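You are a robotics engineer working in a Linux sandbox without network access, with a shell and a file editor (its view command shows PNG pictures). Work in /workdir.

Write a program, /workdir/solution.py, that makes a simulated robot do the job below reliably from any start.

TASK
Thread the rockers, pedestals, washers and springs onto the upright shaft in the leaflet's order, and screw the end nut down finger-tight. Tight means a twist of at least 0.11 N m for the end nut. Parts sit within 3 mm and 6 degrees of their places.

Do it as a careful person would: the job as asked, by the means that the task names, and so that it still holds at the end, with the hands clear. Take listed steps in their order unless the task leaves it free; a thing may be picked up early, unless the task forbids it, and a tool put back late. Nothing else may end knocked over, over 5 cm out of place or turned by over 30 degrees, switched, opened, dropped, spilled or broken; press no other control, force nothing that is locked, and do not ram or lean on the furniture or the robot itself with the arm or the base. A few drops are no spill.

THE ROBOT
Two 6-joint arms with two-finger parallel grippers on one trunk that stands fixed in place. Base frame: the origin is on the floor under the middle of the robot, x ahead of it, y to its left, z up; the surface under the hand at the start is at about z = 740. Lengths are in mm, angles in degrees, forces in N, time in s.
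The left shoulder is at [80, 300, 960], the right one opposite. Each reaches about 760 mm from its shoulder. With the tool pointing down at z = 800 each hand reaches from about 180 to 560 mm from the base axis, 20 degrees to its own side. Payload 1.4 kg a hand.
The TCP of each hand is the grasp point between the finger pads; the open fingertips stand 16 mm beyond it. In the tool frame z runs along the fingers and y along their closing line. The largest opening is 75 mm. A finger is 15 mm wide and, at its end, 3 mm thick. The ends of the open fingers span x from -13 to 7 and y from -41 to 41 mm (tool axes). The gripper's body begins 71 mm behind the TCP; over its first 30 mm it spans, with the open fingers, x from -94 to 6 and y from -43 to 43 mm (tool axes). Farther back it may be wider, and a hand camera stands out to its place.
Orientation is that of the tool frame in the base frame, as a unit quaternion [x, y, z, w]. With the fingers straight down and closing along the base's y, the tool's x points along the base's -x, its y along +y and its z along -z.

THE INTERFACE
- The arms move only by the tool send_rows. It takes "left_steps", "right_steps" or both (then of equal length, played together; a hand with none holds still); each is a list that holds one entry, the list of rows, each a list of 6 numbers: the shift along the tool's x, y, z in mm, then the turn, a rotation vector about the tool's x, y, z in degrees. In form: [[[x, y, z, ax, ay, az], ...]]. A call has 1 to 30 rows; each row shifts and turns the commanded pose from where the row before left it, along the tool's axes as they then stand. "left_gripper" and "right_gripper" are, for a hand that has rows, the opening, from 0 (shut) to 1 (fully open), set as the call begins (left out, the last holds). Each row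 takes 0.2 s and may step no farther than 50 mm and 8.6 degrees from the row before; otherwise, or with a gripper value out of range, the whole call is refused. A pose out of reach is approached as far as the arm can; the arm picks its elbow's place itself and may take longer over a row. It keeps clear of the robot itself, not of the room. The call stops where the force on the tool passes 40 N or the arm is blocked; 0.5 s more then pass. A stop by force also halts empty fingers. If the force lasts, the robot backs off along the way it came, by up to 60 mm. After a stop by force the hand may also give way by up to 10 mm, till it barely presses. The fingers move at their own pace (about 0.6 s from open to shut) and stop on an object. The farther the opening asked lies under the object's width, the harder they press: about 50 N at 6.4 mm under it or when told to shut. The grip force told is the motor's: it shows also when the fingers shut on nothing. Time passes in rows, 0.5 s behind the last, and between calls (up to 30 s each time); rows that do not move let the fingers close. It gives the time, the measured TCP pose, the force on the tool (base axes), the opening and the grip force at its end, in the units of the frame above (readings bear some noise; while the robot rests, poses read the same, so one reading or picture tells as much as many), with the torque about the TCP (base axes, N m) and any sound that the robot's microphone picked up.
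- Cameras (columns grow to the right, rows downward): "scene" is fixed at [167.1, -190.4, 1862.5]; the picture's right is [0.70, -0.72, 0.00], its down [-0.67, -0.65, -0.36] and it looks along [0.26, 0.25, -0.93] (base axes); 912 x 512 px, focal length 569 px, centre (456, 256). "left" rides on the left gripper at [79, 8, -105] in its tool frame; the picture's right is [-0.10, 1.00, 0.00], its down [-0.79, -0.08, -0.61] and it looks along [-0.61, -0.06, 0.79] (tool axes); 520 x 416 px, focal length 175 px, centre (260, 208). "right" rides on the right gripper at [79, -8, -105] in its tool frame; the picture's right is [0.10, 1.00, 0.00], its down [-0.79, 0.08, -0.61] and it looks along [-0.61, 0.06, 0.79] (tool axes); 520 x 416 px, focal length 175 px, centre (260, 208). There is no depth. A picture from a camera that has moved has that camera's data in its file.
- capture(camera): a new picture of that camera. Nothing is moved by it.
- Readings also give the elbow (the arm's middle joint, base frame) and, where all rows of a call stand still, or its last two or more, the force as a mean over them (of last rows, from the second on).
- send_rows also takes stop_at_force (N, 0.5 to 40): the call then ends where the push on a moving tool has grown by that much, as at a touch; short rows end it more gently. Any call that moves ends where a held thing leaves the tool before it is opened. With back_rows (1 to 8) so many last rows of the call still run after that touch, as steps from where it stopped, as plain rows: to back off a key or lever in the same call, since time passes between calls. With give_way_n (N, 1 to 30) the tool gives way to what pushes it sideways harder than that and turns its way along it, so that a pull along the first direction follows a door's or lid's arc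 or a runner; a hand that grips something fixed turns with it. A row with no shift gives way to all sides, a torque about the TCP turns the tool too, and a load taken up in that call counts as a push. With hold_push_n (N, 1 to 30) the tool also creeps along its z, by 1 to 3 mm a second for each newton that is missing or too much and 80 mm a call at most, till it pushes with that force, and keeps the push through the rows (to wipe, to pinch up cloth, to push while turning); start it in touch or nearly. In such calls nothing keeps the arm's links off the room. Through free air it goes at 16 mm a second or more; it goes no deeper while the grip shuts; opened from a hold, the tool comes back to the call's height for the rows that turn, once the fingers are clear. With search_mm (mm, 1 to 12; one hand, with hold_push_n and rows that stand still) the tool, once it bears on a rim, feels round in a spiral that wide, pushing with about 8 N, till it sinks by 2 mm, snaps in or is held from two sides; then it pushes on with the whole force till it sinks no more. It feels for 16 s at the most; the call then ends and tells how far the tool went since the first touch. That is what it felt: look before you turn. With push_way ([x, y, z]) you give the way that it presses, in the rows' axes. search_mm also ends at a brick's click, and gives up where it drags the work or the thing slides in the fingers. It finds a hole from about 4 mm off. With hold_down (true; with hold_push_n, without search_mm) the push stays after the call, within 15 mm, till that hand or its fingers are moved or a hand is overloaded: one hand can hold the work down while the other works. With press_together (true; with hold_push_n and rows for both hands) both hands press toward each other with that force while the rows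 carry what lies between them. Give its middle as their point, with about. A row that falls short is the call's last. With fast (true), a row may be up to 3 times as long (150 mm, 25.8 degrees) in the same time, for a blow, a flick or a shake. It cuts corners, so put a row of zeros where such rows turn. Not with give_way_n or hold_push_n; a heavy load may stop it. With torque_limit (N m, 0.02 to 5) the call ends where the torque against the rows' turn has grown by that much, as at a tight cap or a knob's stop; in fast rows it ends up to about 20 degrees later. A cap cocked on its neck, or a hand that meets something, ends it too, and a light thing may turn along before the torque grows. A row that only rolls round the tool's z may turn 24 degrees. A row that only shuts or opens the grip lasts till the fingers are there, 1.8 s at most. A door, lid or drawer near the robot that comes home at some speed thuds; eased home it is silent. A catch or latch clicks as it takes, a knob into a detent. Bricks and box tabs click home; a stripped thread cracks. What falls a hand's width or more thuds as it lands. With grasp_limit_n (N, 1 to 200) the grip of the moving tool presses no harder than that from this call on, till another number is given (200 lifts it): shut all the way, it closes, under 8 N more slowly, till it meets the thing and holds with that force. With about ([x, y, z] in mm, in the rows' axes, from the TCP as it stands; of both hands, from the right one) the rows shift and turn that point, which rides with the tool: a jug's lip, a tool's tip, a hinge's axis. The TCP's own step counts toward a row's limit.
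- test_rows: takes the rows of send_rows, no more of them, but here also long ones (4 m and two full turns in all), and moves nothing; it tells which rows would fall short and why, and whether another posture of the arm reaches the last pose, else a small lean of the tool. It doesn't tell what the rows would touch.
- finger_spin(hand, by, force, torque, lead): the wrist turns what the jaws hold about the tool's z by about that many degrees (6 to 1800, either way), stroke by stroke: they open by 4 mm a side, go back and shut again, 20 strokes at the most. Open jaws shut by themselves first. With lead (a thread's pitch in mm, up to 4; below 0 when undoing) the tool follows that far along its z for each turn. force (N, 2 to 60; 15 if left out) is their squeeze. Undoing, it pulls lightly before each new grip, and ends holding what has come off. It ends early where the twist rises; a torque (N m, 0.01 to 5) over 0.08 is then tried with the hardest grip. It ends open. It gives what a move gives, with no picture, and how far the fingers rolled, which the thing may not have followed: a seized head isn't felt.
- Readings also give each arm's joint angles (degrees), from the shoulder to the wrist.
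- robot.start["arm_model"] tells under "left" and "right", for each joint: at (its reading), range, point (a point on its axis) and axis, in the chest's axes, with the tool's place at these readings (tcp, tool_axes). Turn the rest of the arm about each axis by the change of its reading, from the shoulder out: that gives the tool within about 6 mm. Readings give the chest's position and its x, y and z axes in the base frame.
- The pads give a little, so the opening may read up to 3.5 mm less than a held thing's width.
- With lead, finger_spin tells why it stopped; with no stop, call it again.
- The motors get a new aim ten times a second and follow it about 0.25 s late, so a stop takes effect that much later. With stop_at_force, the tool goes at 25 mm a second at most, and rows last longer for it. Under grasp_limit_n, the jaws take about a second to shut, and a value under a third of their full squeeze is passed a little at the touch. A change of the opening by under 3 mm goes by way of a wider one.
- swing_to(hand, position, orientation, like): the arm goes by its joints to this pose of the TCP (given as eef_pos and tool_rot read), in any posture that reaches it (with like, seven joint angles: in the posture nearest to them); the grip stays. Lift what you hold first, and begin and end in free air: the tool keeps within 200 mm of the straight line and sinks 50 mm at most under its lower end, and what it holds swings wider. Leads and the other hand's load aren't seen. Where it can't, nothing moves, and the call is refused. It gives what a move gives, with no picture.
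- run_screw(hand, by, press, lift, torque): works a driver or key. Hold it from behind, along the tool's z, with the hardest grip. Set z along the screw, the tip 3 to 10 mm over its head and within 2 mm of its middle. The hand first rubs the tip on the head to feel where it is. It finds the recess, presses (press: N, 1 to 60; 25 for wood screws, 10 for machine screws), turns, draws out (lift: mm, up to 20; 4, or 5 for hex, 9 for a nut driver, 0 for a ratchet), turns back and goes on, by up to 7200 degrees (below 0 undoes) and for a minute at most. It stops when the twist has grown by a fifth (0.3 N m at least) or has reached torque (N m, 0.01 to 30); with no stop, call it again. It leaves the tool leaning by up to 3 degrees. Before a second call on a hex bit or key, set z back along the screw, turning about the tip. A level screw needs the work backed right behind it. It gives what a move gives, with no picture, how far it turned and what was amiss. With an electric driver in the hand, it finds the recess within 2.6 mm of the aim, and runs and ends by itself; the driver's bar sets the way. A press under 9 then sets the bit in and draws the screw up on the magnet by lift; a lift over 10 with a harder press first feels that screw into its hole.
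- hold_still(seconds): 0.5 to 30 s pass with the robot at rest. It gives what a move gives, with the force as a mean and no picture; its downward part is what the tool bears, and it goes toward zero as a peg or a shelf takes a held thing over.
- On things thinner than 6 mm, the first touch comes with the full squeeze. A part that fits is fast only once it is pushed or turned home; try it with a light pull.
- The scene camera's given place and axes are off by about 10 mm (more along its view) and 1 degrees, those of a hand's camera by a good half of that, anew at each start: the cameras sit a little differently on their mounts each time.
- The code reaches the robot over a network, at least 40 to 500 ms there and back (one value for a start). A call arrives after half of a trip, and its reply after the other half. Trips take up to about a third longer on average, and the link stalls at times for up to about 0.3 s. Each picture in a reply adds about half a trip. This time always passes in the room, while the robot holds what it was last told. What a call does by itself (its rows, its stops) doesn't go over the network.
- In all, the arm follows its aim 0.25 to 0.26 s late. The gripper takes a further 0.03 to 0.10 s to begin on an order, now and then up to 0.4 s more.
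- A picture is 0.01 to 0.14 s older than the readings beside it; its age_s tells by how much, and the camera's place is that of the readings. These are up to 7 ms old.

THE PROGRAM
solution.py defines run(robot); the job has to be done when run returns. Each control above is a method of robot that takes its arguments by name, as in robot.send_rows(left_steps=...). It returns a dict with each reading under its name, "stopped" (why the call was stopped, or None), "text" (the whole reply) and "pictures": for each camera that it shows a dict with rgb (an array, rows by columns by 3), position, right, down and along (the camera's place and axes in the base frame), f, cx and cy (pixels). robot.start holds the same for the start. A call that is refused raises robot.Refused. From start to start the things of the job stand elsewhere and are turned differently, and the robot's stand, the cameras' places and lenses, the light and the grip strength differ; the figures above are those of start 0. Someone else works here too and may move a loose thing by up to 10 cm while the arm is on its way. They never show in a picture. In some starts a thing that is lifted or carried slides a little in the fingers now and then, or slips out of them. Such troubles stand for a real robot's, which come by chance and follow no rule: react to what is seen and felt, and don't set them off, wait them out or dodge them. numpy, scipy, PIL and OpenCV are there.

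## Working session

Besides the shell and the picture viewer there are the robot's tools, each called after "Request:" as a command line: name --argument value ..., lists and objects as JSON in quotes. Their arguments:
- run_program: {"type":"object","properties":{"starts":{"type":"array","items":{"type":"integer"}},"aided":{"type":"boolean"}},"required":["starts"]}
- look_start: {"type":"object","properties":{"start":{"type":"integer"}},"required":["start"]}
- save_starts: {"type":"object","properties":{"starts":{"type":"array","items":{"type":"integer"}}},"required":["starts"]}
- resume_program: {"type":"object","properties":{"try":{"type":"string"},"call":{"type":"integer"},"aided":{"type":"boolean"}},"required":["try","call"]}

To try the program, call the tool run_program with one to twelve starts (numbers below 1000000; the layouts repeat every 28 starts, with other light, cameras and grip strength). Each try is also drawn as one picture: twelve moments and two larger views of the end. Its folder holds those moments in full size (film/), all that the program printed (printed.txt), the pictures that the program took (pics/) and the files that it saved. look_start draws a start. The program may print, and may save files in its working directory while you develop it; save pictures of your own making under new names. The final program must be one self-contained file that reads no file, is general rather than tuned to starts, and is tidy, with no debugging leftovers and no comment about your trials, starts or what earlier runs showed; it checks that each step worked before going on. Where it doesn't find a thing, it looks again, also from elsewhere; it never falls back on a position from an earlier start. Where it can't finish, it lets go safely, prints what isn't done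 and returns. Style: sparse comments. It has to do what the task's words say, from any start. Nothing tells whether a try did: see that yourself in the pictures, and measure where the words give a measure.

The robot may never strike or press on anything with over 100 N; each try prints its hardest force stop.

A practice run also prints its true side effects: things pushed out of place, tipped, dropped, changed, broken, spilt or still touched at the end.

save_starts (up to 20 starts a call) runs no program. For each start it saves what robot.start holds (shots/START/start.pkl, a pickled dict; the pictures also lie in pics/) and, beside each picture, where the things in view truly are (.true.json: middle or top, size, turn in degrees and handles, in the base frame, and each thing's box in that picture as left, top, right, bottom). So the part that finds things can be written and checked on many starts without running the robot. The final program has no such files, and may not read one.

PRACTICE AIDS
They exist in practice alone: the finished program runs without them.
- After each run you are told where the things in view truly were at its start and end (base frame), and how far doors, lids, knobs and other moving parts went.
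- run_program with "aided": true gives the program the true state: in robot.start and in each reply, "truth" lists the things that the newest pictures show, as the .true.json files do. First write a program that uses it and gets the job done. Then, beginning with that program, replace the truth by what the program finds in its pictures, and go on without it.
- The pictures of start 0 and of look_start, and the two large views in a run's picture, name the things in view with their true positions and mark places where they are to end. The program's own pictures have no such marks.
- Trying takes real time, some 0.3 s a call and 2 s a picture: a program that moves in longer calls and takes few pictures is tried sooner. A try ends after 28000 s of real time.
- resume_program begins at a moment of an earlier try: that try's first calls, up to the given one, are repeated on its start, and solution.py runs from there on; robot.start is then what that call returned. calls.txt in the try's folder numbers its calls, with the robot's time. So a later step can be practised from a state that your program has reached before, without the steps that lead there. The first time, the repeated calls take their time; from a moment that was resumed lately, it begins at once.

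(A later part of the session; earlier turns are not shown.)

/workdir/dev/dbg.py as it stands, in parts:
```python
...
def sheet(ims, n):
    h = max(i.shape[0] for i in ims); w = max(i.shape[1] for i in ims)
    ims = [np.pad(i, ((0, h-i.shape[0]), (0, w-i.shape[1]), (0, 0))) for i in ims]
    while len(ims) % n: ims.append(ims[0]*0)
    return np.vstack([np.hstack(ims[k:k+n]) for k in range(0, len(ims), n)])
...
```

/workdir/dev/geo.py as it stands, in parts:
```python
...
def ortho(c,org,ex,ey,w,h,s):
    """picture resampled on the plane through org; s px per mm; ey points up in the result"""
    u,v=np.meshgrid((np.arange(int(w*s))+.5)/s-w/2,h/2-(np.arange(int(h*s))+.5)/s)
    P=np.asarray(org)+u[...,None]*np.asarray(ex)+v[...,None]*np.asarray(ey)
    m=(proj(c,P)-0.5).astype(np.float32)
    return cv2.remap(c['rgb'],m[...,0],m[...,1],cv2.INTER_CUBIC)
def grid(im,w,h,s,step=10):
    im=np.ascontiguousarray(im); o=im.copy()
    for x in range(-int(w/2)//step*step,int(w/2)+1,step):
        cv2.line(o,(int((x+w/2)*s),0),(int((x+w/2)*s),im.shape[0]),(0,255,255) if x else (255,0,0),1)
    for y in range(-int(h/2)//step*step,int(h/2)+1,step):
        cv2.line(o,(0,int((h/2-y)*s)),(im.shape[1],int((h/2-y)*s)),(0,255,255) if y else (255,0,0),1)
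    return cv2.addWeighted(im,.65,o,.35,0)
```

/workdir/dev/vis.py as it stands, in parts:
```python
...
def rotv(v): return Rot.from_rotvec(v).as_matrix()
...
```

```bash
cd /workdir && cat dev/vis.py dev/geo.py dev/dbg.py; cat /tmp/e.py /tmp/f.py
```

```text
import numpy as np, cv2
from scipy.spatial import ConvexHull
from scipy.spatial.transform import Rotation as Rot

def rotv(v): return Rot.from_rotvec(v).as_matrix()
def Rz(a): return rotv([0, 0, np.radians(a)])

def circle(r, n=32, phase=0.0):
    a = phase + np.arange(n) * 2 * np.pi / n
    return np.c_[r * np.cos(a), r * np.sin(a)]
def level(xy, z): return np.c_[xy, np.full(len(xy), float(z))]
def prism(xy, z0, z1): return np.vstack([level(xy, z0), level(xy, z1)])
def rect(x0, x1, y0, y1): return np.array([[x0, y0], [x1, y0], [x1, y1], [x0, y1]], float)
def rod_y(x, z, r, y0, y1, n=12): return prism(circle(r, n) + [x, z], y0, y1)[:, [0, 2, 1]]

class Shape:
    """A union of convex pieces, with closed curves for its visible creases."""
    def __init__(self, pieces, creases=(), mute=()):
        self.pieces = [np.asarray(p, float) for p in pieces]
        self.mute = set(mute)
        planes = [np.unique(ConvexHull(p).equations.round(5), axis=0) for p in self.pieces]
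        self.planes = np.vstack(planes)
        self.first = np.cumsum([0] + [len(p) for p in planes[:-1]])
        self.a = np.vstack([np.zeros((0, 3))] + list(creases))
        self.b = np.vstack([np.zeros((0, 3))] + [np.roll(c, -1, 0) for c in creases])
        self.radius = max(np.linalg.norm(p, axis=1).max() for p in self.pieces)

    def hides(self, eye, pts, grow=0.0, short=0.4):
        d = pts - eye
        n, c = self.planes[:, :3], self.planes[:, 3] - grow
        den = d @ n.T
        den[np.abs(den) < 1e-9] = 1e-9
        t = -(n @ eye + c) / den
        t0 = np.maximum.reduceat(np.where(den < 0, t, -np.inf), self.first, 1)
        t1 = np.minimum.reduceat(np.where(den > 0, t, np.inf), self.first, 1)
        end = 1 - short / np.linalg.norm(d, axis=1)
        return ((t0 < t1) & (t0 < end[:, None]) & (t1 > 0)).any(1)

    def edges(self, view, R, t, gap=2.0):
        eye = R.T @ (view.C - t)
        A, B = [self.a], [self.b]
        for k, p in enumerate(self.pieces):
            uv, z = view.project(p @ R.T + t)
            if k in self.mute or z.min() < 15:
                continue
            i = cv2.convexHull(uv.astype(np.float32), returnPoints=False).ravel()
            A.append(p[i]); B.append(p[np.roll(i, -1)])
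        A, B = np.vstack(A), np.vstack(B)
        (ua, za), (ub, zb) = view.project(A @ R.T + t), view.project(B @ R.T + t)
        size = np.where(np.minimum(za, zb) > 15, np.minimum(np.linalg.norm(ub - ua, axis=1), 600), 0)
        total = np.cumsum(size)
        if not len(total) or total[-1] < gap: return np.zeros((0, 3)), np.zeros((0, 2))
        s = np.arange(gap / 2, total[-1], gap)
        i = np.searchsorted(total, s)
        w = 1 - (total[i] - s) / size[i]
        P = A[i] + w[:, None] * (B - A)[i]
        d = (ub - ua)[i] / np.linalg.norm((ub - ua)[i], axis=1)[:, None]
        seen = ~self.hides(eye, P, -0.15)
        return P[seen], np.c_[d[:, 1], -d[:, 0]][seen]

ROCKER = Shape([prism(circle(15), 0, 18),
    prism(np.array([[12, 8], [43, 3], [47, -1], [38, -4], [12, -8.5]]), 3, 15),
    prism(np.array([[37.5, -4], [47, -1], [46.5, -7.5], [42, -9.3], [38.5, -8.3]]), 3, 15),
    prism(np.array([[-12, 7.5], [-25, 6], [-25, -6], [-12, -7.5]]), 3.5, 14.5),
    rod_y(-28, 9, 6, -6, 7), rod_y(-28, 9, 6.6, 7, 12, 6), rod_y(-28, 9, 3.6, -14.5, 19)],
    [level(circle(15), 18), level(circle(11), 18)])
_hub = np.vstack([circle(16)[:17], [[-16, -20], [16, -20]]])
_top = np.vstack([circle(16)[:17], [[-16, -20], [-27, -20], [-27, -31], [27, -31], [27, -20], [16, -20]]])
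_ped = [prism(_hub, 0, 22), prism(rect(-27, 27, -31, -20), 0, 22)]
_pc = [level(_top, 22), level(circle(10.8), 22)]
PLAIN = Shape(_ped, _pc)
OIL = Shape(_ped + [rod_y(0, 11, 7.8, 15, 25, 6), rod_y(0, 11, 4.3, 25, 36)], _pc)
SPRING = Shape([prism(circle(13), 0, 24)], [level(circle(13), 23)])
WASHER = Shape([prism(circle(16), 0, 2)], [level(circle(10), 2)])
NUT = Shape([prism(circle(13), 0, 2), prism(circle(10.4, 6), 2, 14)], [level(circle(10.4, 6), 14), level(circle(6), 14)])
SHAPES = {'inlet rocker': ROCKER, 'exhaust rocker': ROCKER, 'plain pedestal': PLAIN, 'oil-feed pedestal': OIL, 'spacer spring': SPRING, 'thrust washer': WASHER, 'end nut': NUT}
CENTRE = {'inlet rocker': [6, 2, 9], 'exhaust rocker': [6, 2, 9], 'plain pedestal': [0, -7.5, 11], 'oil-feed pedestal': [0, 2.5, 11], 'spacer spring': [0, 0, 12], 'thrust washer': [0, 0, 1], 'end nut': [0, 0, 7]}
def truth_pose(t):
    R = Rz(t['yaw']); return R, np.array(t['centre']) - R @ CENTRE[t['name']]

class View:
    def __init__(self, pic):
        self.rgb = pic['rgb']
        u, _, v = np.linalg.svd(np.c_[pic['right'], pic['down'], pic['along']])
        self.R, self.C = u @ v, np.array(pic['position'], float)
        self.f, self.c = pic['f'], np.array([pic['cx'], pic['cy']])
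        g = np.log(cv2.GaussianBlur(self.rgb.astype(np.float32), (0, 0), 0.6) + 14)
        chroma = np.dstack([g[..., 0] - g[..., 2], g[..., 1] - (g[..., 0] + g[..., 2]) / 2])
        self.feat = np.dstack([g.mean(2), cv2.GaussianBlur(chroma, (0, 0), 0.6) * [2.0, 3.0]]).astype(np.float32)
        self.blind = np.zeros(self.rgb.shape[:2], bool)
    def project(self, P):
        d = (P - self.C) @ self.R
        return self.c + self.f * d[..., :2] / np.maximum(d[..., 2:], 1e-3), d[..., 2]
    def sample(self, img, uv):
        m = (uv - 0.5).astype(np.float32)
        return cv2.remap(img, m[..., 0], m[..., 1], cv2.INTER_LINEAR, borderMode=cv2.BORDER_REPLICATE)
    def visible(self, uv):
        h, w = self.blind.shape
        ok = (uv[:, 0] > 3) & (uv[:, 0] < w - 3) & (uv[:, 1] > 3) & (uv[:, 1] < h - 3)
        i = np.where(ok[:, None], uv, 0).astype(int)
        return ok & ~self.blind[i[:, 1], i[:, 0]]
    def profiles(self, uv, n, reach):
        s = np.arange(-reach - 1, reach + 1.01, 0.5)
        p = self.sample(self.feat, uv[:, None] + s[None, :, None] * n[:, None])
        return s[2:-2], np.linalg.norm(p[:, 3:-1] - p[:, 1:-3], axis=2)
    def match(self, P, n, reach):
        """Offset of the likeliest edge along each normal, its weight, and d(offset)/d(point)."""
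        uv, z = self.project(P)
        s, g = self.profiles(uv, n, np.ceil(reach + 1))
        l, m, r = g[:, :-2], g[:, 1:-1], g[:, 2:]
        at = s[1:-1] + 0.25 * (r - l) / np.maximum(2 * m - l - r, 1e-6)
        strength = np.where((m >= l) & (m > r), m * m / (m * m + 0.07 ** 2), 0)
        score = strength * np.sqrt(m) * np.exp(-np.clip(at / reach, -5, 5) ** 2 * 1.5)
        k = np.arange(len(P)), score.argmax(1)
        J = (np.c_[self.f * n, -((uv - self.c) * n).sum(1)] / z[:, None]) @ self.R.T
        return np.clip(at[k], -20, 20), strength[k], J
import numpy as np, json, cv2
def loadpic(path):
    c=json.load(open(path+'.json')); c={k:(np.array(v) if isinstance(v,list) else v) for k,v in c.items()}
    c['rgb']=cv2.imread(path+'.png')[:,:,::-1].copy(); return c
def ray(c,u,v):
    d=c['right']*(u-c['cx'])/c['f']+c['down']*(v-c['cy'])/c['f']+c['along']; return d/np.linalg.norm(d)
def onz(c,u,v,z):
    d=ray(c,u,v); return c['position']+d*(z-c['position'][2])/d[2]
def proj(c,P):
    d=np.asarray(P,float)-c['position']; z=d@c['along']
    return np.stack([c['cx']+c['f']*(d@c['right'])/z, c['cy']+c['f']*(d@c['down'])/z],-1)
def tri(rays):
    A=np.zeros((3,3));b=np.zeros(3)
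    for o,d in rays:
        M=np.eye(3)-np.outer(d,d);A+=M;b+=M@o
    return np.linalg.solve(A,b)
def ortho(c,org,ex,ey,w,h,s):
    """picture resampled on the plane through org; s px per mm; ey points up in the result"""
    u,v=np.meshgrid((np.arange(int(w*s))+.5)/s-w/2,h/2-(np.arange(int(h*s))+.5)/s)
    P=np.asarray(org)+u[...,None]*np.asarray(ex)+v[...,None]*np.asarray(ey)
    m=(proj(c,P)-0.5).astype(np.float32)
    return cv2.remap(c['rgb'],m[...,0],m[...,1],cv2.INTER_CUBIC)
def grid(im,w,h,s,step=10):
    im=np.ascontiguousarray(im); o=im.copy()
    for x in range(-int(w/2)//step*step,int(w/2)+1,step):
        cv2.line(o,(int((x+w/2)*s),0),(int((x+w/2)*s),im.shape[0]),(0,255,255) if x else (255,0,0),1)
    for y in range(-int(h/2)//step*step,int(h/2)+1,step):
        cv2.line(o,(0,int((h/2-y)*s)),(im.shape[1],int((h/2-y)*s)),(0,255,255) if y else (255,0,0),1)
    return cv2.addWeighted(im,.65,o,.35,0)
import numpy as np, cv2
from vis import *
def overlay(view, objs, k=3, box=None, gamma=0.8):
    im = (255*(view.rgb[:, :, ::-1]/255.)**gamma).astype(np.uint8)
    x0, y0, x1, y1 = box or (0, 0, im.shape[1], im.shape[0])
    M = np.float32([[k, 0, -x0*k + (k-1)/2], [0, k, -y0*k + (k-1)/2]])
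    im = cv2.warpAffine(im, M, (int((x1-x0)*k), int((y1-y0)*k)), flags=cv2.INTER_CUBIC)
    for sh, R, t in objs:
        P, n = sh.edges(view, R, t, 1.5)
        if not len(P): continue
        uv, z = view.project(P @ R.T + t)
        for u in uv[(np.abs(uv) < 2000).all(1)]:
            cv2.circle(im, (int(((u[0]-x0)*k-.5)*8), int(((u[1]-y0)*k-.5)*8)), 6, (255, 255, 0), -1, cv2.LINE_AA, 3)
    return im
def sheet(ims, n):
    h = max(i.shape[0] for i in ims); w = max(i.shape[1] for i in ims)
    ims = [np.pad(i, ((0, h-i.shape[0]), (0, w-i.shape[1]), (0, 0))) for i in ims]
    while len(ims) % n: ims.append(ims[0]*0)
    return np.vstack([np.hstack(ims[k:k+n]) for k in range(0, len(ims), n)])
def hand_blind(v):
    m = np.zeros(v.blind.shape, np.uint8)
    cv2.fillPoly(m, [np.array([[200,180],[235,180],[235,280],[295,280],[295,180],[330,180],[425,280],[400,416],[130,416],[105,280]])], 1)
    v.blind = m > 0
def fit_cam(v, objs, coarse=True):
    def pts():
        PP, NN = [], []
        for sh, R, t in objs:
            P, n = sh.edges(v, R, t)
            P = P @ R.T + t; ok = v.visible(v.project(P)[0])
            PP.append(P[ok]); NN.append(n[ok])
        return np.vstack(PP), np.vstack(NN)
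    if coarse:
        f = cv2.GaussianBlur(v.feat, (0, 0), 1.0)
        gx, gy = cv2.Sobel(f, cv2.CV_32F, 1, 0)/8, cv2.Sobel(f, cv2.CV_32F, 0, 1)/8
        T = np.dstack([(gx*gx-gy*gy).sum(2), 2*(gx*gy).sum(2)]); m = (gx*gx+gy*gy).sum(2)
        T = cv2.GaussianBlur(T/(m+0.03**2)[..., None], (0, 0), 1.0)
        P, n = pts()
        if len(P) < 50: return None
        P, n = P[::2], n[::2]
        d = (P - v.C); N2 = np.c_[n[:, 0]**2-n[:, 1]**2, 2*n[:, 0]*n[:, 1]]
        g = np.radians(np.arange(-7, 7.1, 0.7)); g2 = np.radians(np.arange(-6, 6.1, 1.5))
        W = np.stack(np.meshgrid(g, g, g2), -1).reshape(-1, 3)
        Rs = v.R @ Rot.from_rotvec(W).as_matrix()
        q = np.einsum('nj,kji->kni', d, Rs)
        sc = (v.sample(T, v.c + v.f*q[..., :2]/q[..., 2:]) * N2).sum(2).mean(1)
        v.R = Rs[sc.argmax()]
    for reach in [5, 5, 4, 3, 3, 2, 2, 1.5, 1.5, 1.5]:
        P, n = pts()
        if len(P) < 50: return None
        r, w, J = v.match(P, n, reach)
        A = -np.c_[J, np.cross(P - v.C, J)]
        x = np.zeros(6)
        for _ in range(4):
            ww = w/(1+((r-A@x)/(0.3*reach))**2)
            H = (A.T*ww)@A + np.diag([1/100.]*3+[1/0.01]*3)
            x = np.linalg.solve(H, (A.T*ww)@r)
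        v.C = v.C + x[:3]; v.R = rotv(x[3:]) @ v.R
    return (w*(np.abs(r) < 0.8)).mean(), len(P), H
import sys; sys.path.insert(0,'/workdir/dev')
from dbg import *; from kin import *; import pickle,time
np.set_printoptions(precision=2,suppress=True,linewidth=220)
for run in sys.argv[1:]:
    D=pickle.load(open(f'/workdir/runs/{run}/log.pkl','rb')); res=pickle.load(open(f'/tmp/{run}.cams','rb'))
    for h in ['left','right']:
        K=Kin(D['start'],h); rows=[]
        for i,(C,R,q) in res.items():
            e=D['log'][i]
            if e['cam']!=h or q[0]<0.35 or q[1]<500: continue
            v=View(e['pic']); jq=np.array(e['read'][h+'_joint angles'])[K.idx]
            p,Rt,P,A=K.fk(jq,True)
            err=np.r_[C-v.C,Rot.from_matrix(R@v.R.T).as_rotvec()]
            d=np.pi/180
            Jq=np.vstack([np.cross(A,v.C-P).T,A.T])*d
            Jr=np.vstack([np.cross(A,v.C-p).T,A.T])*d
            Jp=Jq-Jr
            Jm=np.zeros((6,6)); Jm[:3,:3]=Rt; Jm[3:,3:]=Rt*d
            Jb=np.zeros((6,3)); Jb[:3,:3]=np.eye(3)
            pts=[(P[1]+P[2])/2,(P[2]+P[3])/2,P[4],p+Rt@[-44,0,-110]]; ms=[1.4,1.0,0.7,0.8]; first=[1,2,3,5]
            tau=np.array([sum(m*9.81*A[j]@np.cross(x-P[j],[0,0,-1])/1000 for x,m,f in zip(pts,ms,first) if f>=j) for j in range(6)])
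            L=np.linalg.cholesky(np.linalg.inv(np.linalg.inv(q[2])+np.diag([.2**2]*3+[.001**2]*3))).T
            rows.append(dict(L=L,err=err,q=Jq,m=Jm,tau=tau,b=Jb,r=Jr,p=Jp,s=Jq*tau,g=Jq*np.tanh(tau/.05),i=i,dp=p-np.array(e['read'][h+'_eef_pos']),mv=Rt.T@(v.C-np.array(e['read'][h+'_eef_pos']))))
        PR=dict(m=[5]*3+[.6]*3,q=[3]*6,b=[20]*3,r=[3]*6,p=[3]*6,s=[1]*6,g=[1]*6)
        print(run,h,len(rows),'fk-read sd',np.std([r['dp'] for r in rows],0),'cam in tool',np.mean([r['mv'] for r in rows],0),np.std([r['mv'] for r in rows],0))
        for name in ['mq','mqb','mrp','mr','mrb','mrpb','mqbsg']:
            f=lambda r:np.hstack([r[k] for k in name]); pri=sum([PR[k] for k in name],[])
            A=np.vstack([r['L']@f(r) for r in rows]); b=np.concatenate([r['L']@r['err'] for r in rows])
            w=np.ones(len(b))
            for _ in range(8):
                x=np.linalg.solve((A.T*w)@A+np.diag(1/np.array(pri)**2.),(A.T*w)@b)
                w=np.repeat(1/(1+((A@x-b)**2).reshape(-1,6).mean(1)/4),6)
            E=np.array([r['err']-f(r)@x for r in rows])
            print('  ',name,'chi %.2f'%np.sqrt(np.median(((A@x-b)**2).reshape(-1,6).mean(1))),np.median(np.abs(E[:,:3]),0)*1.48,np.degrees(np.median(np.abs(E[:,3:]),0))*1.48,x if name in('mqb','mrp') else '')
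import sys; sys.path.insert(0,'/workdir/dev')
from dbg import *; import pickle,time, geo
np.set_printoptions(precision=2,suppress=True,linewidth=200)
run='006_start1'
D=pickle.load(open(f'/workdir/runs/{run}/log.pkl','rb')); res=pickle.load(open(f'/tmp/{run}.cams','rb'))
objs=[(SHAPES[t['name']],)+truth_pose(t) for t in D['start']['truth']]
V=[]
for i in [19,14,37,52,16,34,47,27,32,49,50,6]:
    v=View(D['log'][i]['pic']); hand_blind(v); v.C,v.R=res[i][:2]; V.append(v)
for f in ['058_left','060_left','062_left','066_left','068_left','071_right','073_right']:
    v=View(geo.loadpic('/workdir/runs/005_start1/pics/'+f)); hand_blind(v); C0=v.C.copy(); q=fit_cam(v,objs); print(f,q[:2],v.C-C0); V.append(v)
def rr(a,b,r):
    c=circle(r,16)
    return np.vstack([c[[(4*k+j)%16 for j in range(5)]]+[sx*(a-r),sy*(b-r)] for k,(sx,sy) in enumerate([(1,1),(-1,1),(-1,-1),(1,-1)])])
p=dict(x=470,y=6.5,a=55,b=65,t=10,r=8,br=24,bz=24,cr=16,cz=36,sr=10,sz=275,tr=6,tz=294,rx=445,ry=-250,ra=20,rb=130,rt=6,pr=12)
def model(p):
    o=rr(p['a'],p['b'],p['r'])
    fx=Shape([prism(o,0,p['t']),prism(circle(p['br']),p['t'],p['bz']),prism(circle(19),p['bz'],p['cz']-3),prism(circle(p['cr']),p['cz']-3,p['cz']),np.vstack([prism(circle(p['sr']),p['cz'],p['sz']-2),level(circle(p['sr']-2),p['sz'])]),prism(circle(p['tr']),p['sz'],p['tz'])],[level(o,p['t'])],mute=[2])
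    o=rect(-p['ra'],p['ra'],-p['rb'],p['rb'])
    rk=Shape([prism(o,0,p['rt'])]+[prism(circle(p['pr'])+[0,52*k],p['rt'],16) for k in range(-2,3)]+[prism(circle(16)+[0,52*k],16,18) for k in range(-2,3)],[level(o,p['rt'])],mute=range(6,11))
    return [(fx,np.eye(3),np.array([p['x'],p['y'],740.])),(rk,np.eye(3),np.array([p['rx'],p['ry'],740.]))]
def score(p,k):
    sh,R,t=model(p)[k]; tot=0;cnt=0
    for v in V:
        P,n=sh.edges(v,R,t,1.0)
        if not len(P): continue
        uv,z=v.project(P+t); ok=v.visible(uv)
        if ok.sum()<5: continue
        f=v.sample(v.feat,np.stack([uv[ok]+.75*n[ok],uv[ok]-.75*n[ok]])); g=np.linalg.norm(f[0]-f[1],axis=1)
        tot+=(np.sqrt(g)-.3).sum()
    return tot
for step in [2,1,.5,.25]:
    for key in p:
        k=int(key in('rx','ry','ra','rb','rt','pr'))
        if key in ('r',): continue
        st=step*(3 if key in('sz','tz') and step==2 else .5 if key in('sr','tr') else 1)
        c=[(score({**p,key:p[key]+d*st},k),d) for d in (-2,-1,0,1,2)]
        p[key]+=max(c)[1]*st
    print(p,flush=True)
ims=[]
for v in [V[-3],V[-1]]: ims.append(overlay(v,model(p)+objs,3,(100,0,420,220),.6))
for v in [V[-6],V[-5]]: ims.append(overlay(v,model(p)+objs,6,(190,60,350,170),.6))
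cv2.imwrite('/tmp/a.png',sheet(ims,2))
```

View /workdir/start0/pics/000_scene.png

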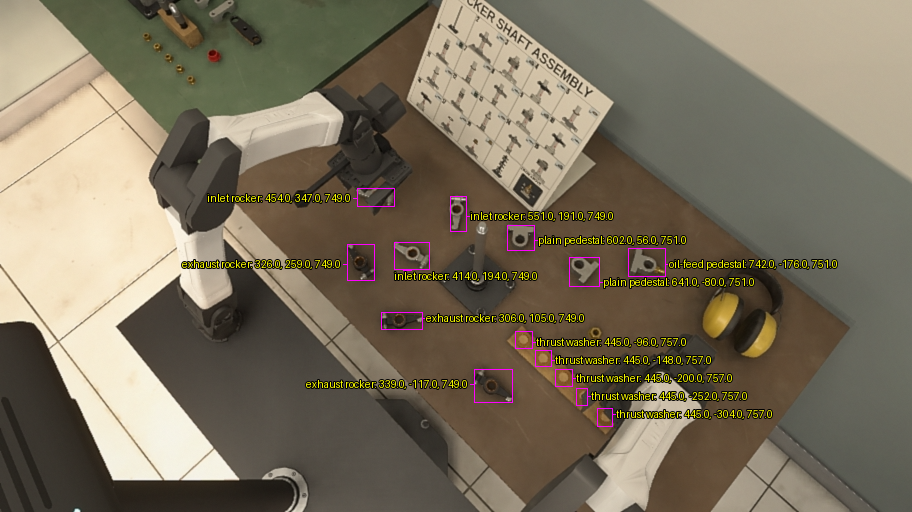

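```bash
cd /workdir && cat solution.py | sed -n '/^def run/,$p'; cat runs/007_start1/printed.txt | head -50; ls runs/007_start1 runs/007_start1/pics | head -30; python -c "
import pickle
s=pickle.load(open('shots/0/start.pkl','rb'))
print(s.keys()); print(s['text']); print(s['arm_model'])"
```

```text
def run(robot):
    b = Bot1(robot)
    def still(h, n=2, **k): b.last = robot.send_rows(**{h+'_steps': [[[0]*6]*n]}, **k)
    S = np.array([470., 5, 0])
    for h, sg in (('left', 1), ('right', -1)):
        b.go(h, [420, sg*330, 950], tool(0, 60))
        for g in (1, .8, .6, .4, .2, 0, 1):
            still(h, 5, **{h+'_gripper': g}); b.cap(h, 'finger')
    for h, sg in (('left', 1), ('right', -1)):
        for az, back, z, t in [(-36, 120, 1000, 30), (-60, 100, 1000, 35), (-60, 60, 1060, 42), (-36, 0, 1060, 40), (-36, 0, 1050, 50), (-10, 0, 1050, 50), (-70, 0, 1050, 50),(-70, 50, 1050, 50),(-70, 50, 1000, 50), (-36, 50, 980, 50), (-36, 50, 900, 50), (-36, 60, 830, 50),(-75, 60, 830, 50), (-75, 150, 900, 20), (-36, 150, 900, 20),(-36, 170, 1000, 25)]:
            b.go(h, S - back*Rz(sg*az)[:, 0] + [0, 0, z], tool(sg*az, t)); still(h); b.cap(h, 'rand')
        b.go(h, [420, sg*330, 950], tool(0, 60))
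    b.go('left', [340, 200, 930], tool(-80, 70))
    b.go('right', [330, -130, 900], tool(0, 30)); still('right'); b.cap('left', 'see'); 
    b.go('right', [330, -110, 900], tool(0, 50)); still('right'); b.cap('left', 'see'); 
    b.go('right', [330, -110, 900], tool(60, 50)); still('right'); b.cap('left', 'see')
    b.go('right', [330, -110, 900], tool(-60, 20)); still('right'); b.cap('left', 'see')
    b.go('right', [420, -330, 950], tool(0, 60))
    B = np.array([634., -12, 740]); e = np.array([0.224, 0.975, 0]); n = np.array([0.975, -0.224, 0])
    up = 0.5*n + 0.866*np.array([0, 0, 1.]); inn = 0.866*n - 0.5*np.array([0, 0, 1.])
    b.go('left', [420, 330, 950], tool(0, 60))
    b.go('left', [600, 250, 950], tool(-13, 85))
    for s, t in [(210, 280), (190, 290), (130, 240), (110, 240), (90, 220), (50, 180)]:
        p = B + s*e + t*up - 32*inn
        q, ok = b.K['left'].ik(p, tool(-20, 85)); print(ok, q)
        if ok and q[2] > 20: b.go('left', p, tool(-20, 85), say=True); still('left'); b.cap('left', 'leaf')
    b.save()
True [  7.58118815  64.24988967  42.05454343 -11.19248314  77.62827321
  -1.09722641]
go left [791. 168. 998.] err [0.5 4.3 5.1] [ 0.  -0.1  0.4] None [-16.4, 2.4, -0.8] 75.1
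True [ 9.57173586 65.92788513 36.82762714 -7.67942313 79.61098401 -0.9168316 ]
go left [ 791.  147. 1007.] err [-1.5 -0.5  6. ] [ 0.1 -0.2 -0.2] None [-8.6, 1.6, 0.1] 75.1
True [ 15.54663843  58.53292022  61.11909736 -24.64407011  85.56266307
  -0.38731441]
go left [753.  94. 964.] err [ 2.2  0.  -2.4] [ 0.3  0.5 -0.2] None [10.0, -2.9, -1.3] 75.1
True [ 17.58190757  58.89562584  60.4228294  -24.32114739  87.59015183
  -0.20944713]
go left [749.  75. 964.] err [ 0.8  1.  -0.6] [ 0.3  0.5 -0.2] None [8.1, -2.1, -0.8] 75.1
True [ 1.97254031e+01  5.82520488e+01  6.58067404e+01 -2.90659162e+01
  8.97254749e+01 -2.26861410e-02]
go left [734.  57. 947.] err [ 2.3  1.4 -0.9] [ 0.4  0.5 -0.2] None [6.1, -1.6, -0.2] 75.1
True [ 24.18583533  58.76959755  73.41985663 -37.18363805  94.1688572
   0.36630545]
go left [706.  23. 912.] err [ 2.1 -0.9  4.2] [ 0.1 -0.2 -0.3] None [-5.0, 2.1, 1.6] 75.1
runs/007_start1:
calls.txt
film
film.png
log.pkl
pics
printed.txt
solution.py

runs/007_start1/pics:
000_left.json
000_left.png
000_right.json
000_right.png
000_scene.json
000_scene.png
003_left.json
003_left.png
006_left.json
006_left.png
008_left.json
008_left.png
010_left.json
010_left.png
013_left.json
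013_left.png
015_left.json
015_left.png
017_left.json
017_left.png
dict_keys(['stopped', 'text', 'clock', 'left_eef_pos', 'left_tool_rot', 'left_contact_force', 'left_wrist_torque', 'left_gripper_width', 'left_gripper_force', 'left_joint angles', 'left_elbow', 'right_eef_pos', 'right_tool_rot', 'right_contact_force', 'right_wrist_torque', 'right_gripper_width', 'right_gripper_force', 'right_joint angles', 'right_elbow', 'chest position', 'chest axes', 'pictures', 'arm_model'])
clock: 0.0
left_eef_pos: [398.2, 299.5, 887.4]
left_tool_rot: [0.004, 1.0, 0.002, -0.003]
left_contact_force: [0.2, 0.6, -0.4]
left_wrist_torque: [0.02, -0.01, -0.03]
left_gripper_width: 74.8
left_gripper_force: 0.1
left_joint angles: [0.2, 27.2, 0.0, 92.0, 61.1, 90.2, -0.2]
left_elbow: [201.7, 300.6, 1192.9]
right_eef_pos: [397.9, -298.4, 882.2]
right_tool_rot: [-0.004, 1.0, 0.003, -0.001]
right_contact_force: [-0.2, -0.1, 0.8]
right_wrist_torque: [-0.02, 0.01, 0.01]
right_gripper_width: 75.0
right_gripper_force: 0.0
right_joint angles: [0.2, 27.3, 0.0, 93.2, 59.7, 89.7, -0.2]
right_elbow: [201.4, -299.7, 1196.4]
chest position: [-0.1, -0.0, 959.9]
chest axes: [[1.0, 0.0, 0.0], [0.0, 1.0, 0.0], [0.0, 0.0, 1.0]]
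{'left': {'at': [0.21, 27.22, 0.0, 92.05, 61.1, 90.19, -0.21], 'range': [[-148.0, 173.0], [-88.0, 118.0], [0.0, 0.0], [2.0, 175.0], [-88.0, 88.0], [2.0, 178.0], [-118.0, 118.0]], 'point': [[60.0, 300.0, -40.9], [80.0, 299.9, 0.0], [80.0, 299.9, 0.0], [200.8, 299.5, 234.8], [443.8, 298.6, 167.3], [482.8, 298.5, 93.0], [443.1, 298.7, 58.0]], 'axis': [[0.0, 0.0, -1.0], [0.0037, 1.0, 0.0], [0.0, 0.0, 0.0], [0.0037, 1.0, 0.0], [0.0037, 1.0, 0.0], [1.0, -0.0037, -0.0065], [0.0065, -0.0033, 1.0]], 'slides': [False, False, False, False, False, False, False], 'tcp': [398.3, 299.5, -72.7], 'tool_axes': [[-1.0, 0.0074, 0.0065], [0.0074, 1.0, 0.0033], [-0.0065, 0.0033, -1.0]]}, 'right': {'at': [0.19, 27.25, 0.0, 93.18, 59.7, 89.74, -0.2], 'range': [[-148.0, 173.0], [-88.0, 118.0], [0.0, 0.0], [2.0, 175.0], [-88.0, 88.0], [2.0, 178.0], [-118.0, 118.0]], 'point': [[60.0, -300.0, -40.9], [80.0, -299.9, 0.0], [80.0, -299.9, 0.0], [200.9, -299.5, 234.7], [442.5, -298.7, 162.3], [481.9, -298.6, 88.3], [442.3, -298.5, 53.0]], 'axis': [[0.0, 0.0, 1.0], [-0.0034, 1.0, 0.0], [0.0, 0.0, 0.0], [-0.0034, 1.0, 0.0], [-0.0034, 1.0, 0.0], [-1.0, -0.0034, 0.0022], [-0.0022, 0.0045, -1.0]], 'slides': [False, False, False, False, False, False, False], 'tcp': [398.0, -298.3, -77.9], 'tool_axes': [[-1.0, -0.0069, 0.0022], [-0.0069, 1.0, 0.0046], [-0.0022, 0.0045, -1.0]]}}
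```

```bash
cd /workdir && cat > /tmp/g.py <<'E'
import sys; sys.path.insert(0,'/workdir/dev')
from dbg import *; from kin import *; import pickle
np.set_printoptions(precision=2,suppress=True,linewidth=200)
D=pickle.load(open('/workdir/runs/007_start1/log.pkl','rb'))
for i,e in enumerate(D['log']): print(i,e['cam'],e['tag'],e['read'][e['cam']+'_eef_pos'],e['read'][e['cam']+'_gripper_width'],len(e['truth']), e['pic']['f'])
print(D['log'][20]['truth'][:2])
ims=[D['log'][i]['pic']['rgb'][:,:,::-1] for i in (0,4,17,18,21,23,46,47,48)]
cv2.imwrite('/tmp/a.png',sheet(ims,3))
E
python /tmp/g.py
```

```text
0 left finger [420.4, 329.4, 950.9] 75.2 16 175.3
1 left finger [419.7, 329.3, 950.6] 59.9 16 175.3
2 left finger [419.2, 329.8, 950.0] 45.0 16 175.3
3 left finger [419.3, 329.6, 950.1] 30.1 16 175.3
4 left finger [419.1, 329.9, 950.1] 15.0 16 175.3
5 left finger [420.7, 329.6, 951.6] 0.2 16 175.3
6 left finger [420.4, 329.5, 951.3] 75.1 16 175.3
7 right finger [422.7, -330.6, 950.7] 74.9 16 175.3
8 right finger [422.6, -330.8, 950.7] 60.0 16 175.3
9 right finger [422.6, -330.2, 950.8] 45.1 16 175.3
10 right finger [422.4, -329.9, 950.5] 30.1 16 175.3
11 right finger [422.4, -329.8, 950.5] 14.9 16 175.3
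12 right finger [422.4, -330.1, 950.5] 0.0 16 175.3
13 right finger [422.3, -330.1, 950.4] 75.2 16 175.3
14 left rand [373.1, 77.9, 1000.4] 75.1 16 175.3
15 left rand [418.8, 91.1, 1000.3] 75.1 16 175.3
16 left rand [440.4, 58.0, 1061.6] 75.1 16 175.3
17 left rand [469.3, 6.8, 1062.5] 75.1 16 175.3
18 left rand [470.6, 6.0, 1050.4] 75.1 16 175.3
19 left rand [469.3, 6.7, 1050.5] 75.1 16 175.3
20 left rand [467.6, 5.3, 1051.2] 75.1 16 175.3
21 left rand [455.3, 51.8, 1048.2] 75.1 16 175.3
22 left rand [453.9, 51.5, 999.4] 75.1 16 175.3
23 left rand [430.2, 35.3, 977.4] 75.1 16 175.3
24 left rand [428.9, 34.1, 901.4] 75.1 16 175.3
25 left rand [421.4, 38.9, 831.3] 75.1 16 175.3
26 left rand [453.9, 63.1, 832.7] 75.1 16 175.3
27 left rand [428.5, 149.8, 898.6] 75.1 16 175.3
28 left rand [349.5, 93.2, 899.9] 75.1 16 175.3
29 left rand [331.8, 106.9, 998.2] 75.1 16 175.3
30 right rand [371.4, -68.9, 1000.3] 75.2 16 175.3
31 right rand [418.0, -81.9, 999.1] 75.2 16 175.3
32 right rand [441.5, -49.3, 1061.1] 75.2 16 175.3
33 right rand [468.6, 3.2, 1061.5] 75.2 16 175.3
34 right rand [471.4, 5.8, 1047.4] 75.2 16 175.3
35 right rand [469.9, 3.9, 1050.1] 75.2 16 175.3
36 right rand [468.1, 4.5, 1051.5] 75.2 16 175.3
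37 right rand [454.8, -42.5, 1049.7] 75.2 16 175.3
38 right rand [452.8, -42.2, 999.7] 75.2 16 175.3
39 right rand [429.4, -24.6, 978.5] 75.2 16 175.3
40 right rand [428.6, -25.4, 901.7] 75.2 16 175.3
41 right rand [421.1, -31.2, 833.4] 75.2 16 175.3
42 right rand [452.7, -52.3, 832.2] 75.2 16 175.3
43 right rand [430.6, -139.9, 896.7] 75.2 16 175.3
44 right rand [348.8, -83.1, 899.4] 75.2 16 175.3
45 right rand [334.2, -96.6, 997.2] 75.2 16 175.3
46 left see [339.5, 203.7, 929.9] 75.1 16 175.3
47 left see [339.5, 203.7, 930.0] 75.1 16 175.3
48 left see [339.5, 203.7, 930.0] 75.1 16 175.3
49 left see [339.6, 203.6, 930.1] 75.1 16 175.3
50 left leaf [791.0, 172.1, 1004.4] 75.1 16 175.3
51 left leaf [789.4, 146.4, 1013.4] 75.1 16 175.3
52 left leaf [754.5, 94.1, 961.0] 75.1 16 175.3
53 left leaf [749.3, 75.6, 962.5] 75.1 16 175.3
54 left leaf [736.2, 58.3, 944.0] 75.1 16 175.3
55 left leaf [707.4, 21.7, 915.6] 75.1 16 175.3
[{'name': 'inlet rocker', 'centre': [313.0, 38.0, 749.0], 'size': [82.0, 34.0, 18.0], 'yaw': -106.0, 'tilt': 0, 'foot_top_z': [740.0, 758.0]}, {'name': 'plain pedestal', 'centre': [625.0, -300.0, 751.0], 'size': [54.0, 47.0, 22.0], 'yaw': 93.0, 'tilt': 0, 'foot_top_z': [740.0, 762.0]}]
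```

View /tmp/a.png

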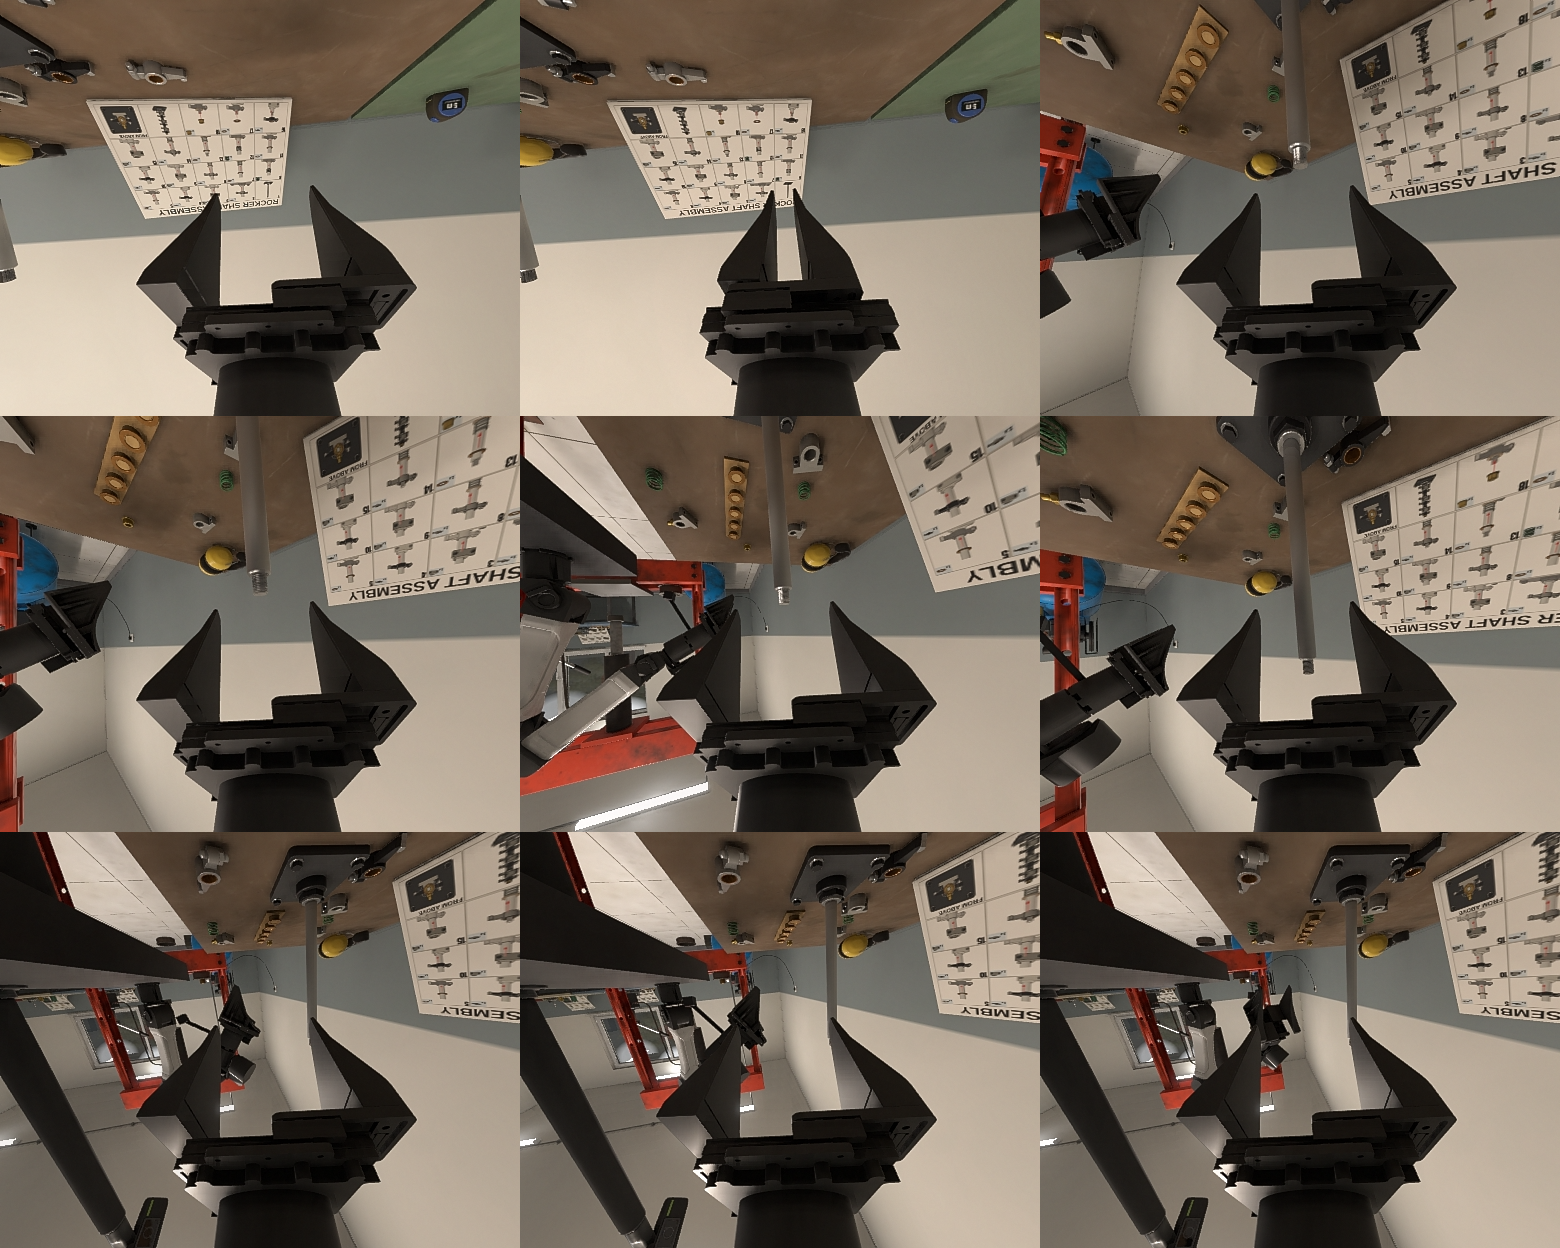

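```bash
cd /workdir && python -c "
import pickle,json
D=pickle.load(open('runs/007_start1/log.pkl','rb'))
for t in D['start']['truth']: print(t)
p=D['log'][20]['pic']; print({k:v for k,v in p.items() if k!='rgb'}); print(D['log'][20]['read'])
"; cat runs/007_start1/calls.txt | head -12; ls runs/007_start1/film
```

```text
{'name': 'inlet rocker', 'centre': [313.0, 38.0, 749.0], 'size': [82.0, 34.0, 18.0], 'yaw': -106.0, 'tilt': 0, 'foot_top_z': [740.0, 758.0]}
{'name': 'plain pedestal', 'centre': [625.0, -300.0, 751.0], 'size': [54.0, 47.0, 22.0], 'yaw': 93.0, 'tilt': 0, 'foot_top_z': [740.0, 762.0]}
{'name': 'exhaust rocker', 'centre': [545.0, 50.0, 749.0], 'size': [82.0, 34.0, 18.0], 'yaw': 92.0, 'tilt': 0, 'foot_top_z': [740.0, 758.0]}
{'name': 'thrust washer', 'centre': [445.0, -354.0, 757.0], 'size': [32.0, 32.0, 2.0], 'yaw': -90.0, 'tilt': 0, 'foot_top_z': [756.0, 758.0]}
{'name': 'spacer spring', 'centre': [590.0, -156.0, 752.0], 'size': [26.0, 26.0, 24.0], 'yaw': -126.0, 'tilt': 0, 'foot_top_z': [740.0, 764.0]}
{'name': 'thrust washer', 'centre': [445.0, -302.0, 757.0], 'size': [32.0, 32.0, 2.0], 'yaw': -90.0, 'tilt': 0, 'foot_top_z': [756.0, 758.0]}
{'name': 'inlet rocker', 'centre': [357.0, 357.0, 749.0], 'size': [82.0, 34.0, 18.0], 'yaw': -77.0, 'tilt': 0, 'foot_top_z': [740.0, 758.0]}
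{'name': 'oil-feed pedestal', 'centre': [309.0, -309.0, 751.0], 'size': [54.0, 67.0, 22.0], 'yaw': 119.0, 'tilt': 0, 'foot_top_z': [740.0, 762.0]}
{'name': 'exhaust rocker', 'centre': [425.0, 147.0, 749.0], 'size': [82.0, 34.0, 18.0], 'yaw': 155.0, 'tilt': 0, 'foot_top_z': [740.0, 758.0]}
{'name': 'thrust washer', 'centre': [445.0, -250.0, 757.0], 'size': [32.0, 32.0, 2.0], 'yaw': -90.0, 'tilt': 0, 'foot_top_z': [756.0, 758.0]}
{'name': 'spacer spring', 'centre': [296.0, -186.0, 752.0], 'size': [26.0, 26.0, 24.0], 'yaw': -39.0, 'tilt': 0, 'foot_top_z': [740.0, 764.0]}
{'name': 'thrust washer', 'centre': [445.0, -198.0, 757.0], 'size': [32.0, 32.0, 2.0], 'yaw': -90.0, 'tilt': 0, 'foot_top_z': [756.0, 758.0]}
{'name': 'inlet rocker', 'centre': [575.0, 173.0, 749.0], 'size': [82.0, 34.0, 18.0], 'yaw': 75.0, 'tilt': 0, 'foot_top_z': [740.0, 758.0]}
{'name': 'plain pedestal', 'centre': [565.0, -80.0, 751.0], 'size': [54.0, 47.0, 22.0], 'yaw': 18.0, 'tilt': 0, 'foot_top_z': [740.0, 762.0]}
{'name': 'exhaust rocker', 'centre': [443.0, 243.0, 749.0], 'size': [82.0, 34.0, 18.0], 'yaw': -63.0, 'tilt': 0, 'foot_top_z': [740.0, 758.0]}
{'name': 'thrust washer', 'centre': [445.0, -146.0, 757.0], 'size': [32.0, 32.0, 2.0], 'yaw': -90.0, 'tilt': 0, 'foot_top_z': [756.0, 758.0]}
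{'position': array([ 430.1,  130.5, 1057.4]), 'right': array([0.9553, 0.2847, 0.0801]), 'down': array([-0.0656, -0.0602,  0.996 ]), 'along': array([ 0.2884, -0.9567, -0.0389]), 'f': 175.3, 'cx': 260.0, 'cy': 208.0, 'age_s': 0.098}
{'stopped': None, 'text': "clock: 53.6\nleft_eef_pos: [467.6, 5.3, 1051.2]\nleft_tool_rot: [0.519, 0.743, -0.241, 0.348]\nleft_contact_force: [-2.5, 0.4, -0.7]\nleft_mean force: [-2.57, 0.83, -1.45]\nleft_wrist_torque: [0.0, 0.0, 0.06]\nleft_gripper_width: 75.1\nleft_gripper_force: 0.0\nleft_joint angles: [28.4, 23.6, 0.0, 69.9, 44.4, 59.7, -29.6]\nleft_elbow: [169.2, 239.9, 1201.1]\nright_eef_pos: [422.1, -330.2, 950.2]\nright_tool_rot: [-0.001, 0.866, 0.001, 0.499]\nright_contact_force: [1.2, 0.2, 0.2]\nright_mean force: [1.07, 0.05, -0.25]\nright_wrist_torque: [-0.04, 0.0, -0.04]\nright_gripper_width: 75.2\nright_gripper_force: 0.0\nright_joint angles: [-7.2, -15.6, 0.0, 144.0, -8.1, 83.7, -3.7]\nright_elbow: [8.8, -293.6, 1214.3]\nleft joints allow a turn about the tool's z of: [90.0, -150.0]\nchest position: [0.0, -0.1, 959.9]\nchest axes: [[1.0, 0.0, 0.0], [0.0, 1.0, 0.0], [0.0, 0.0, 1.0]]", 'clock': 53.6, 'left_eef_pos': [467.6, 5.3, 1051.2], 'left_tool_rot': [0.519, 0.743, -0.241, 0.348], 'left_contact_force': [-2.5, 0.4, -0.7], 'left_mean force': [-2.57, 0.83, -1.45], 'left_wrist_torque': [0.0, 0.0, 0.06], 'left_gripper_width': 75.1, 'left_gripper_force': 0.0, 'left_joint angles': [28.4, 23.6, 0.0, 69.9, 44.4, 59.7, -29.6], 'left_elbow': [169.2, 239.9, 1201.1], 'right_eef_pos': [422.1, -330.2, 950.2], 'right_tool_rot': [-0.001, 0.866, 0.001, 0.499], 'right_contact_force': [1.2, 0.2, 0.2], 'right_mean force': [1.07, 0.05, -0.25], 'right_wrist_torque': [-0.04, 0.0, -0.04], 'right_gripper_width': 75.2, 'right_gripper_force': 0.0, 'right_joint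 angles': [-7.2, -15.6, 0.0, 144.0, -8.1, 83.7, -3.7], 'right_elbow': [8.8, -293.6, 1214.3], "left joints allow a turn about the tool's z of": [90.0, -150.0], 'chest position': [0.0, -0.1, 959.9], 'chest axes': [[1.0, 0.0, 0.0], [0.0, 1.0, 0.0], [0.0, 0.0, 1.0]]}
1 2.5 s send_rows
2 4.2 s send_rows
3 4.3 s capture
4 6.2 s send_rows
5 6.3 s capture
6 8.2 s send_rows
7 8.3 s capture
8 10.2 s send_rows
9 10.3 s capture
10 12.2 s send_rows
11 12.3 s capture
12 14.6 s send_rows
00_0s.png
01_12s.png
02_32s.png
03_42s.png
04_54s.png
05_72s.png
06_83s.png
07_101s.png
08_114s.png
09_129s.png
10_155s.png
11_166s.png
```

View /workdir/runs/007_start1/film.png

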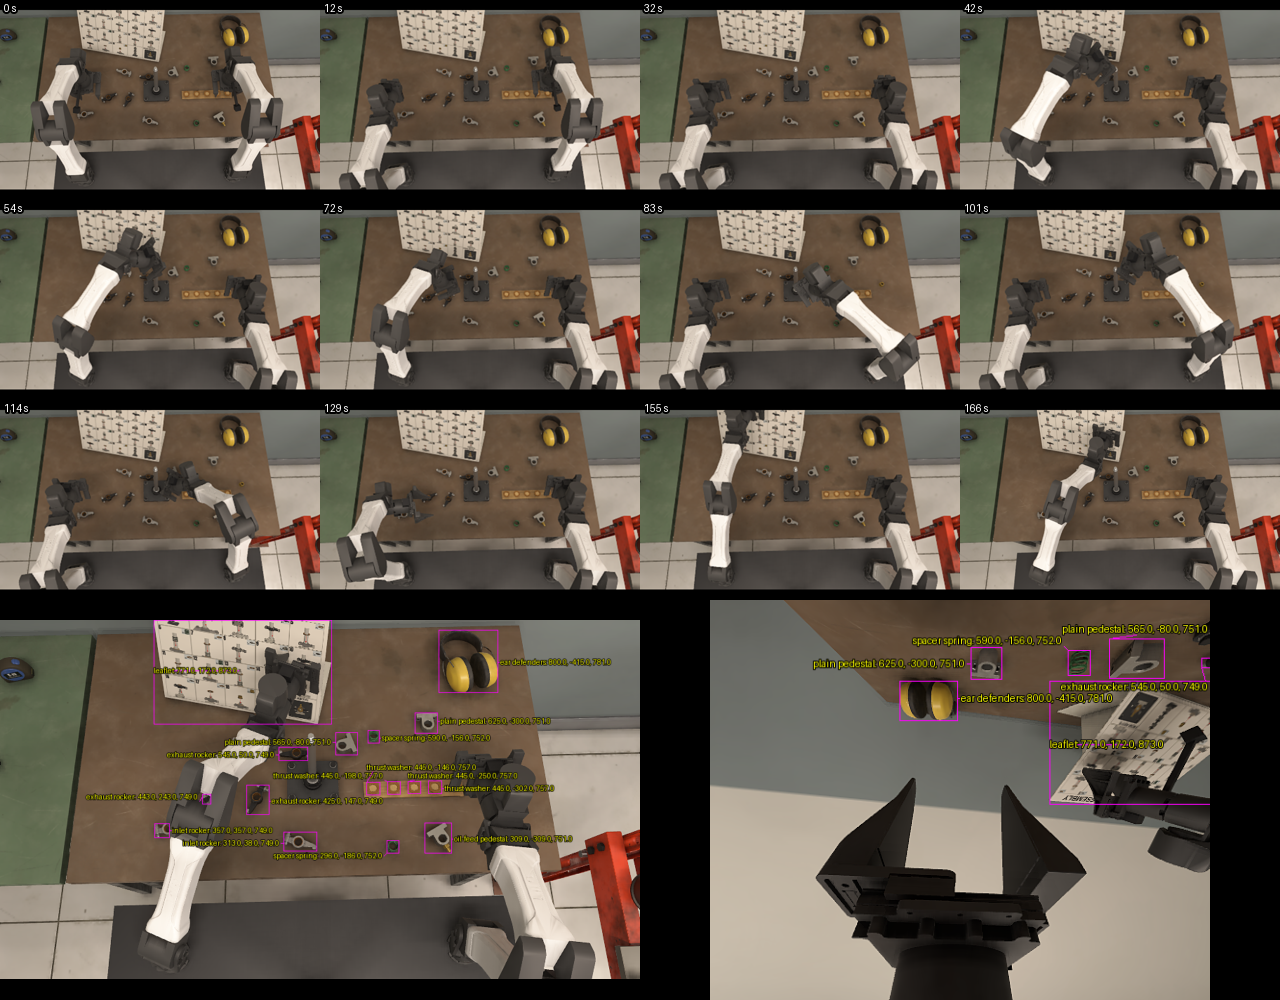

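```bash
cd /workdir && cat > /tmp/h.py <<'E'
import sys; sys.path.insert(0,'/workdir/dev')
from dbg import *; from kin import *; import pickle, geo
np.set_printoptions(precision=2,suppress=True,linewidth=200)
D=pickle.load(open('/workdir/runs/007_start1/log.pkl','rb'))
M=dict(left=[2.25,-4.32,-3.81,-0.36,0.14,0.17],right=[0.23,1.06,-1.43,0.3,0.13,-0.01])
ims=[]
for i in (0,2,7,9):
    e=D['log'][i]; h=e['cam']; p=np.array(e['read'][h+'_eef_pos']); R=Rot.from_quat(e['read'][h+'_tool_rot']).as_matrix()
    c=dict(e['pic']); m=np.array(M[h]); Q=rotv(np.radians(m[3:]))
    print(R.T@(c['position']-p),R.T@c['along'],R.T@c['right'])
    c['position']=R.T@(c['position']-p)+m[:3]
    for k in('right','down','along'): c[k]=Q@R.T@c[k]
    c['rgb']=(255*(c['rgb']/255.)**.5).astype(np.uint8)
    w=e['read'][h+'_gripper_width']
    for s in(-1,1):
        im=geo.ortho(c,[-30,s*w/2,-20],[1,0,0],[0,0,-1],120,120,3.3)
        ims.append(geo.grid(im[:,:,::-1],120,120,3.3))
cv2.imwrite('/tmp/a.png',sheet(ims,4))
E
python /tmp/h.py
```

```text
[  79.07    7.22 -104.18] [-0.61 -0.06  0.79] [-0.1  1.  -0. ]
[  79.22    7.06 -103.87] [-0.61 -0.06  0.79] [-0.1  1.   0. ]
[  78.59   -7.61 -105.03] [-0.61  0.06  0.79] [0.1 1.  0. ]
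[  78.89   -7.46 -105.02] [-0.61  0.06  0.79] [0.1 1.  0. ]
```

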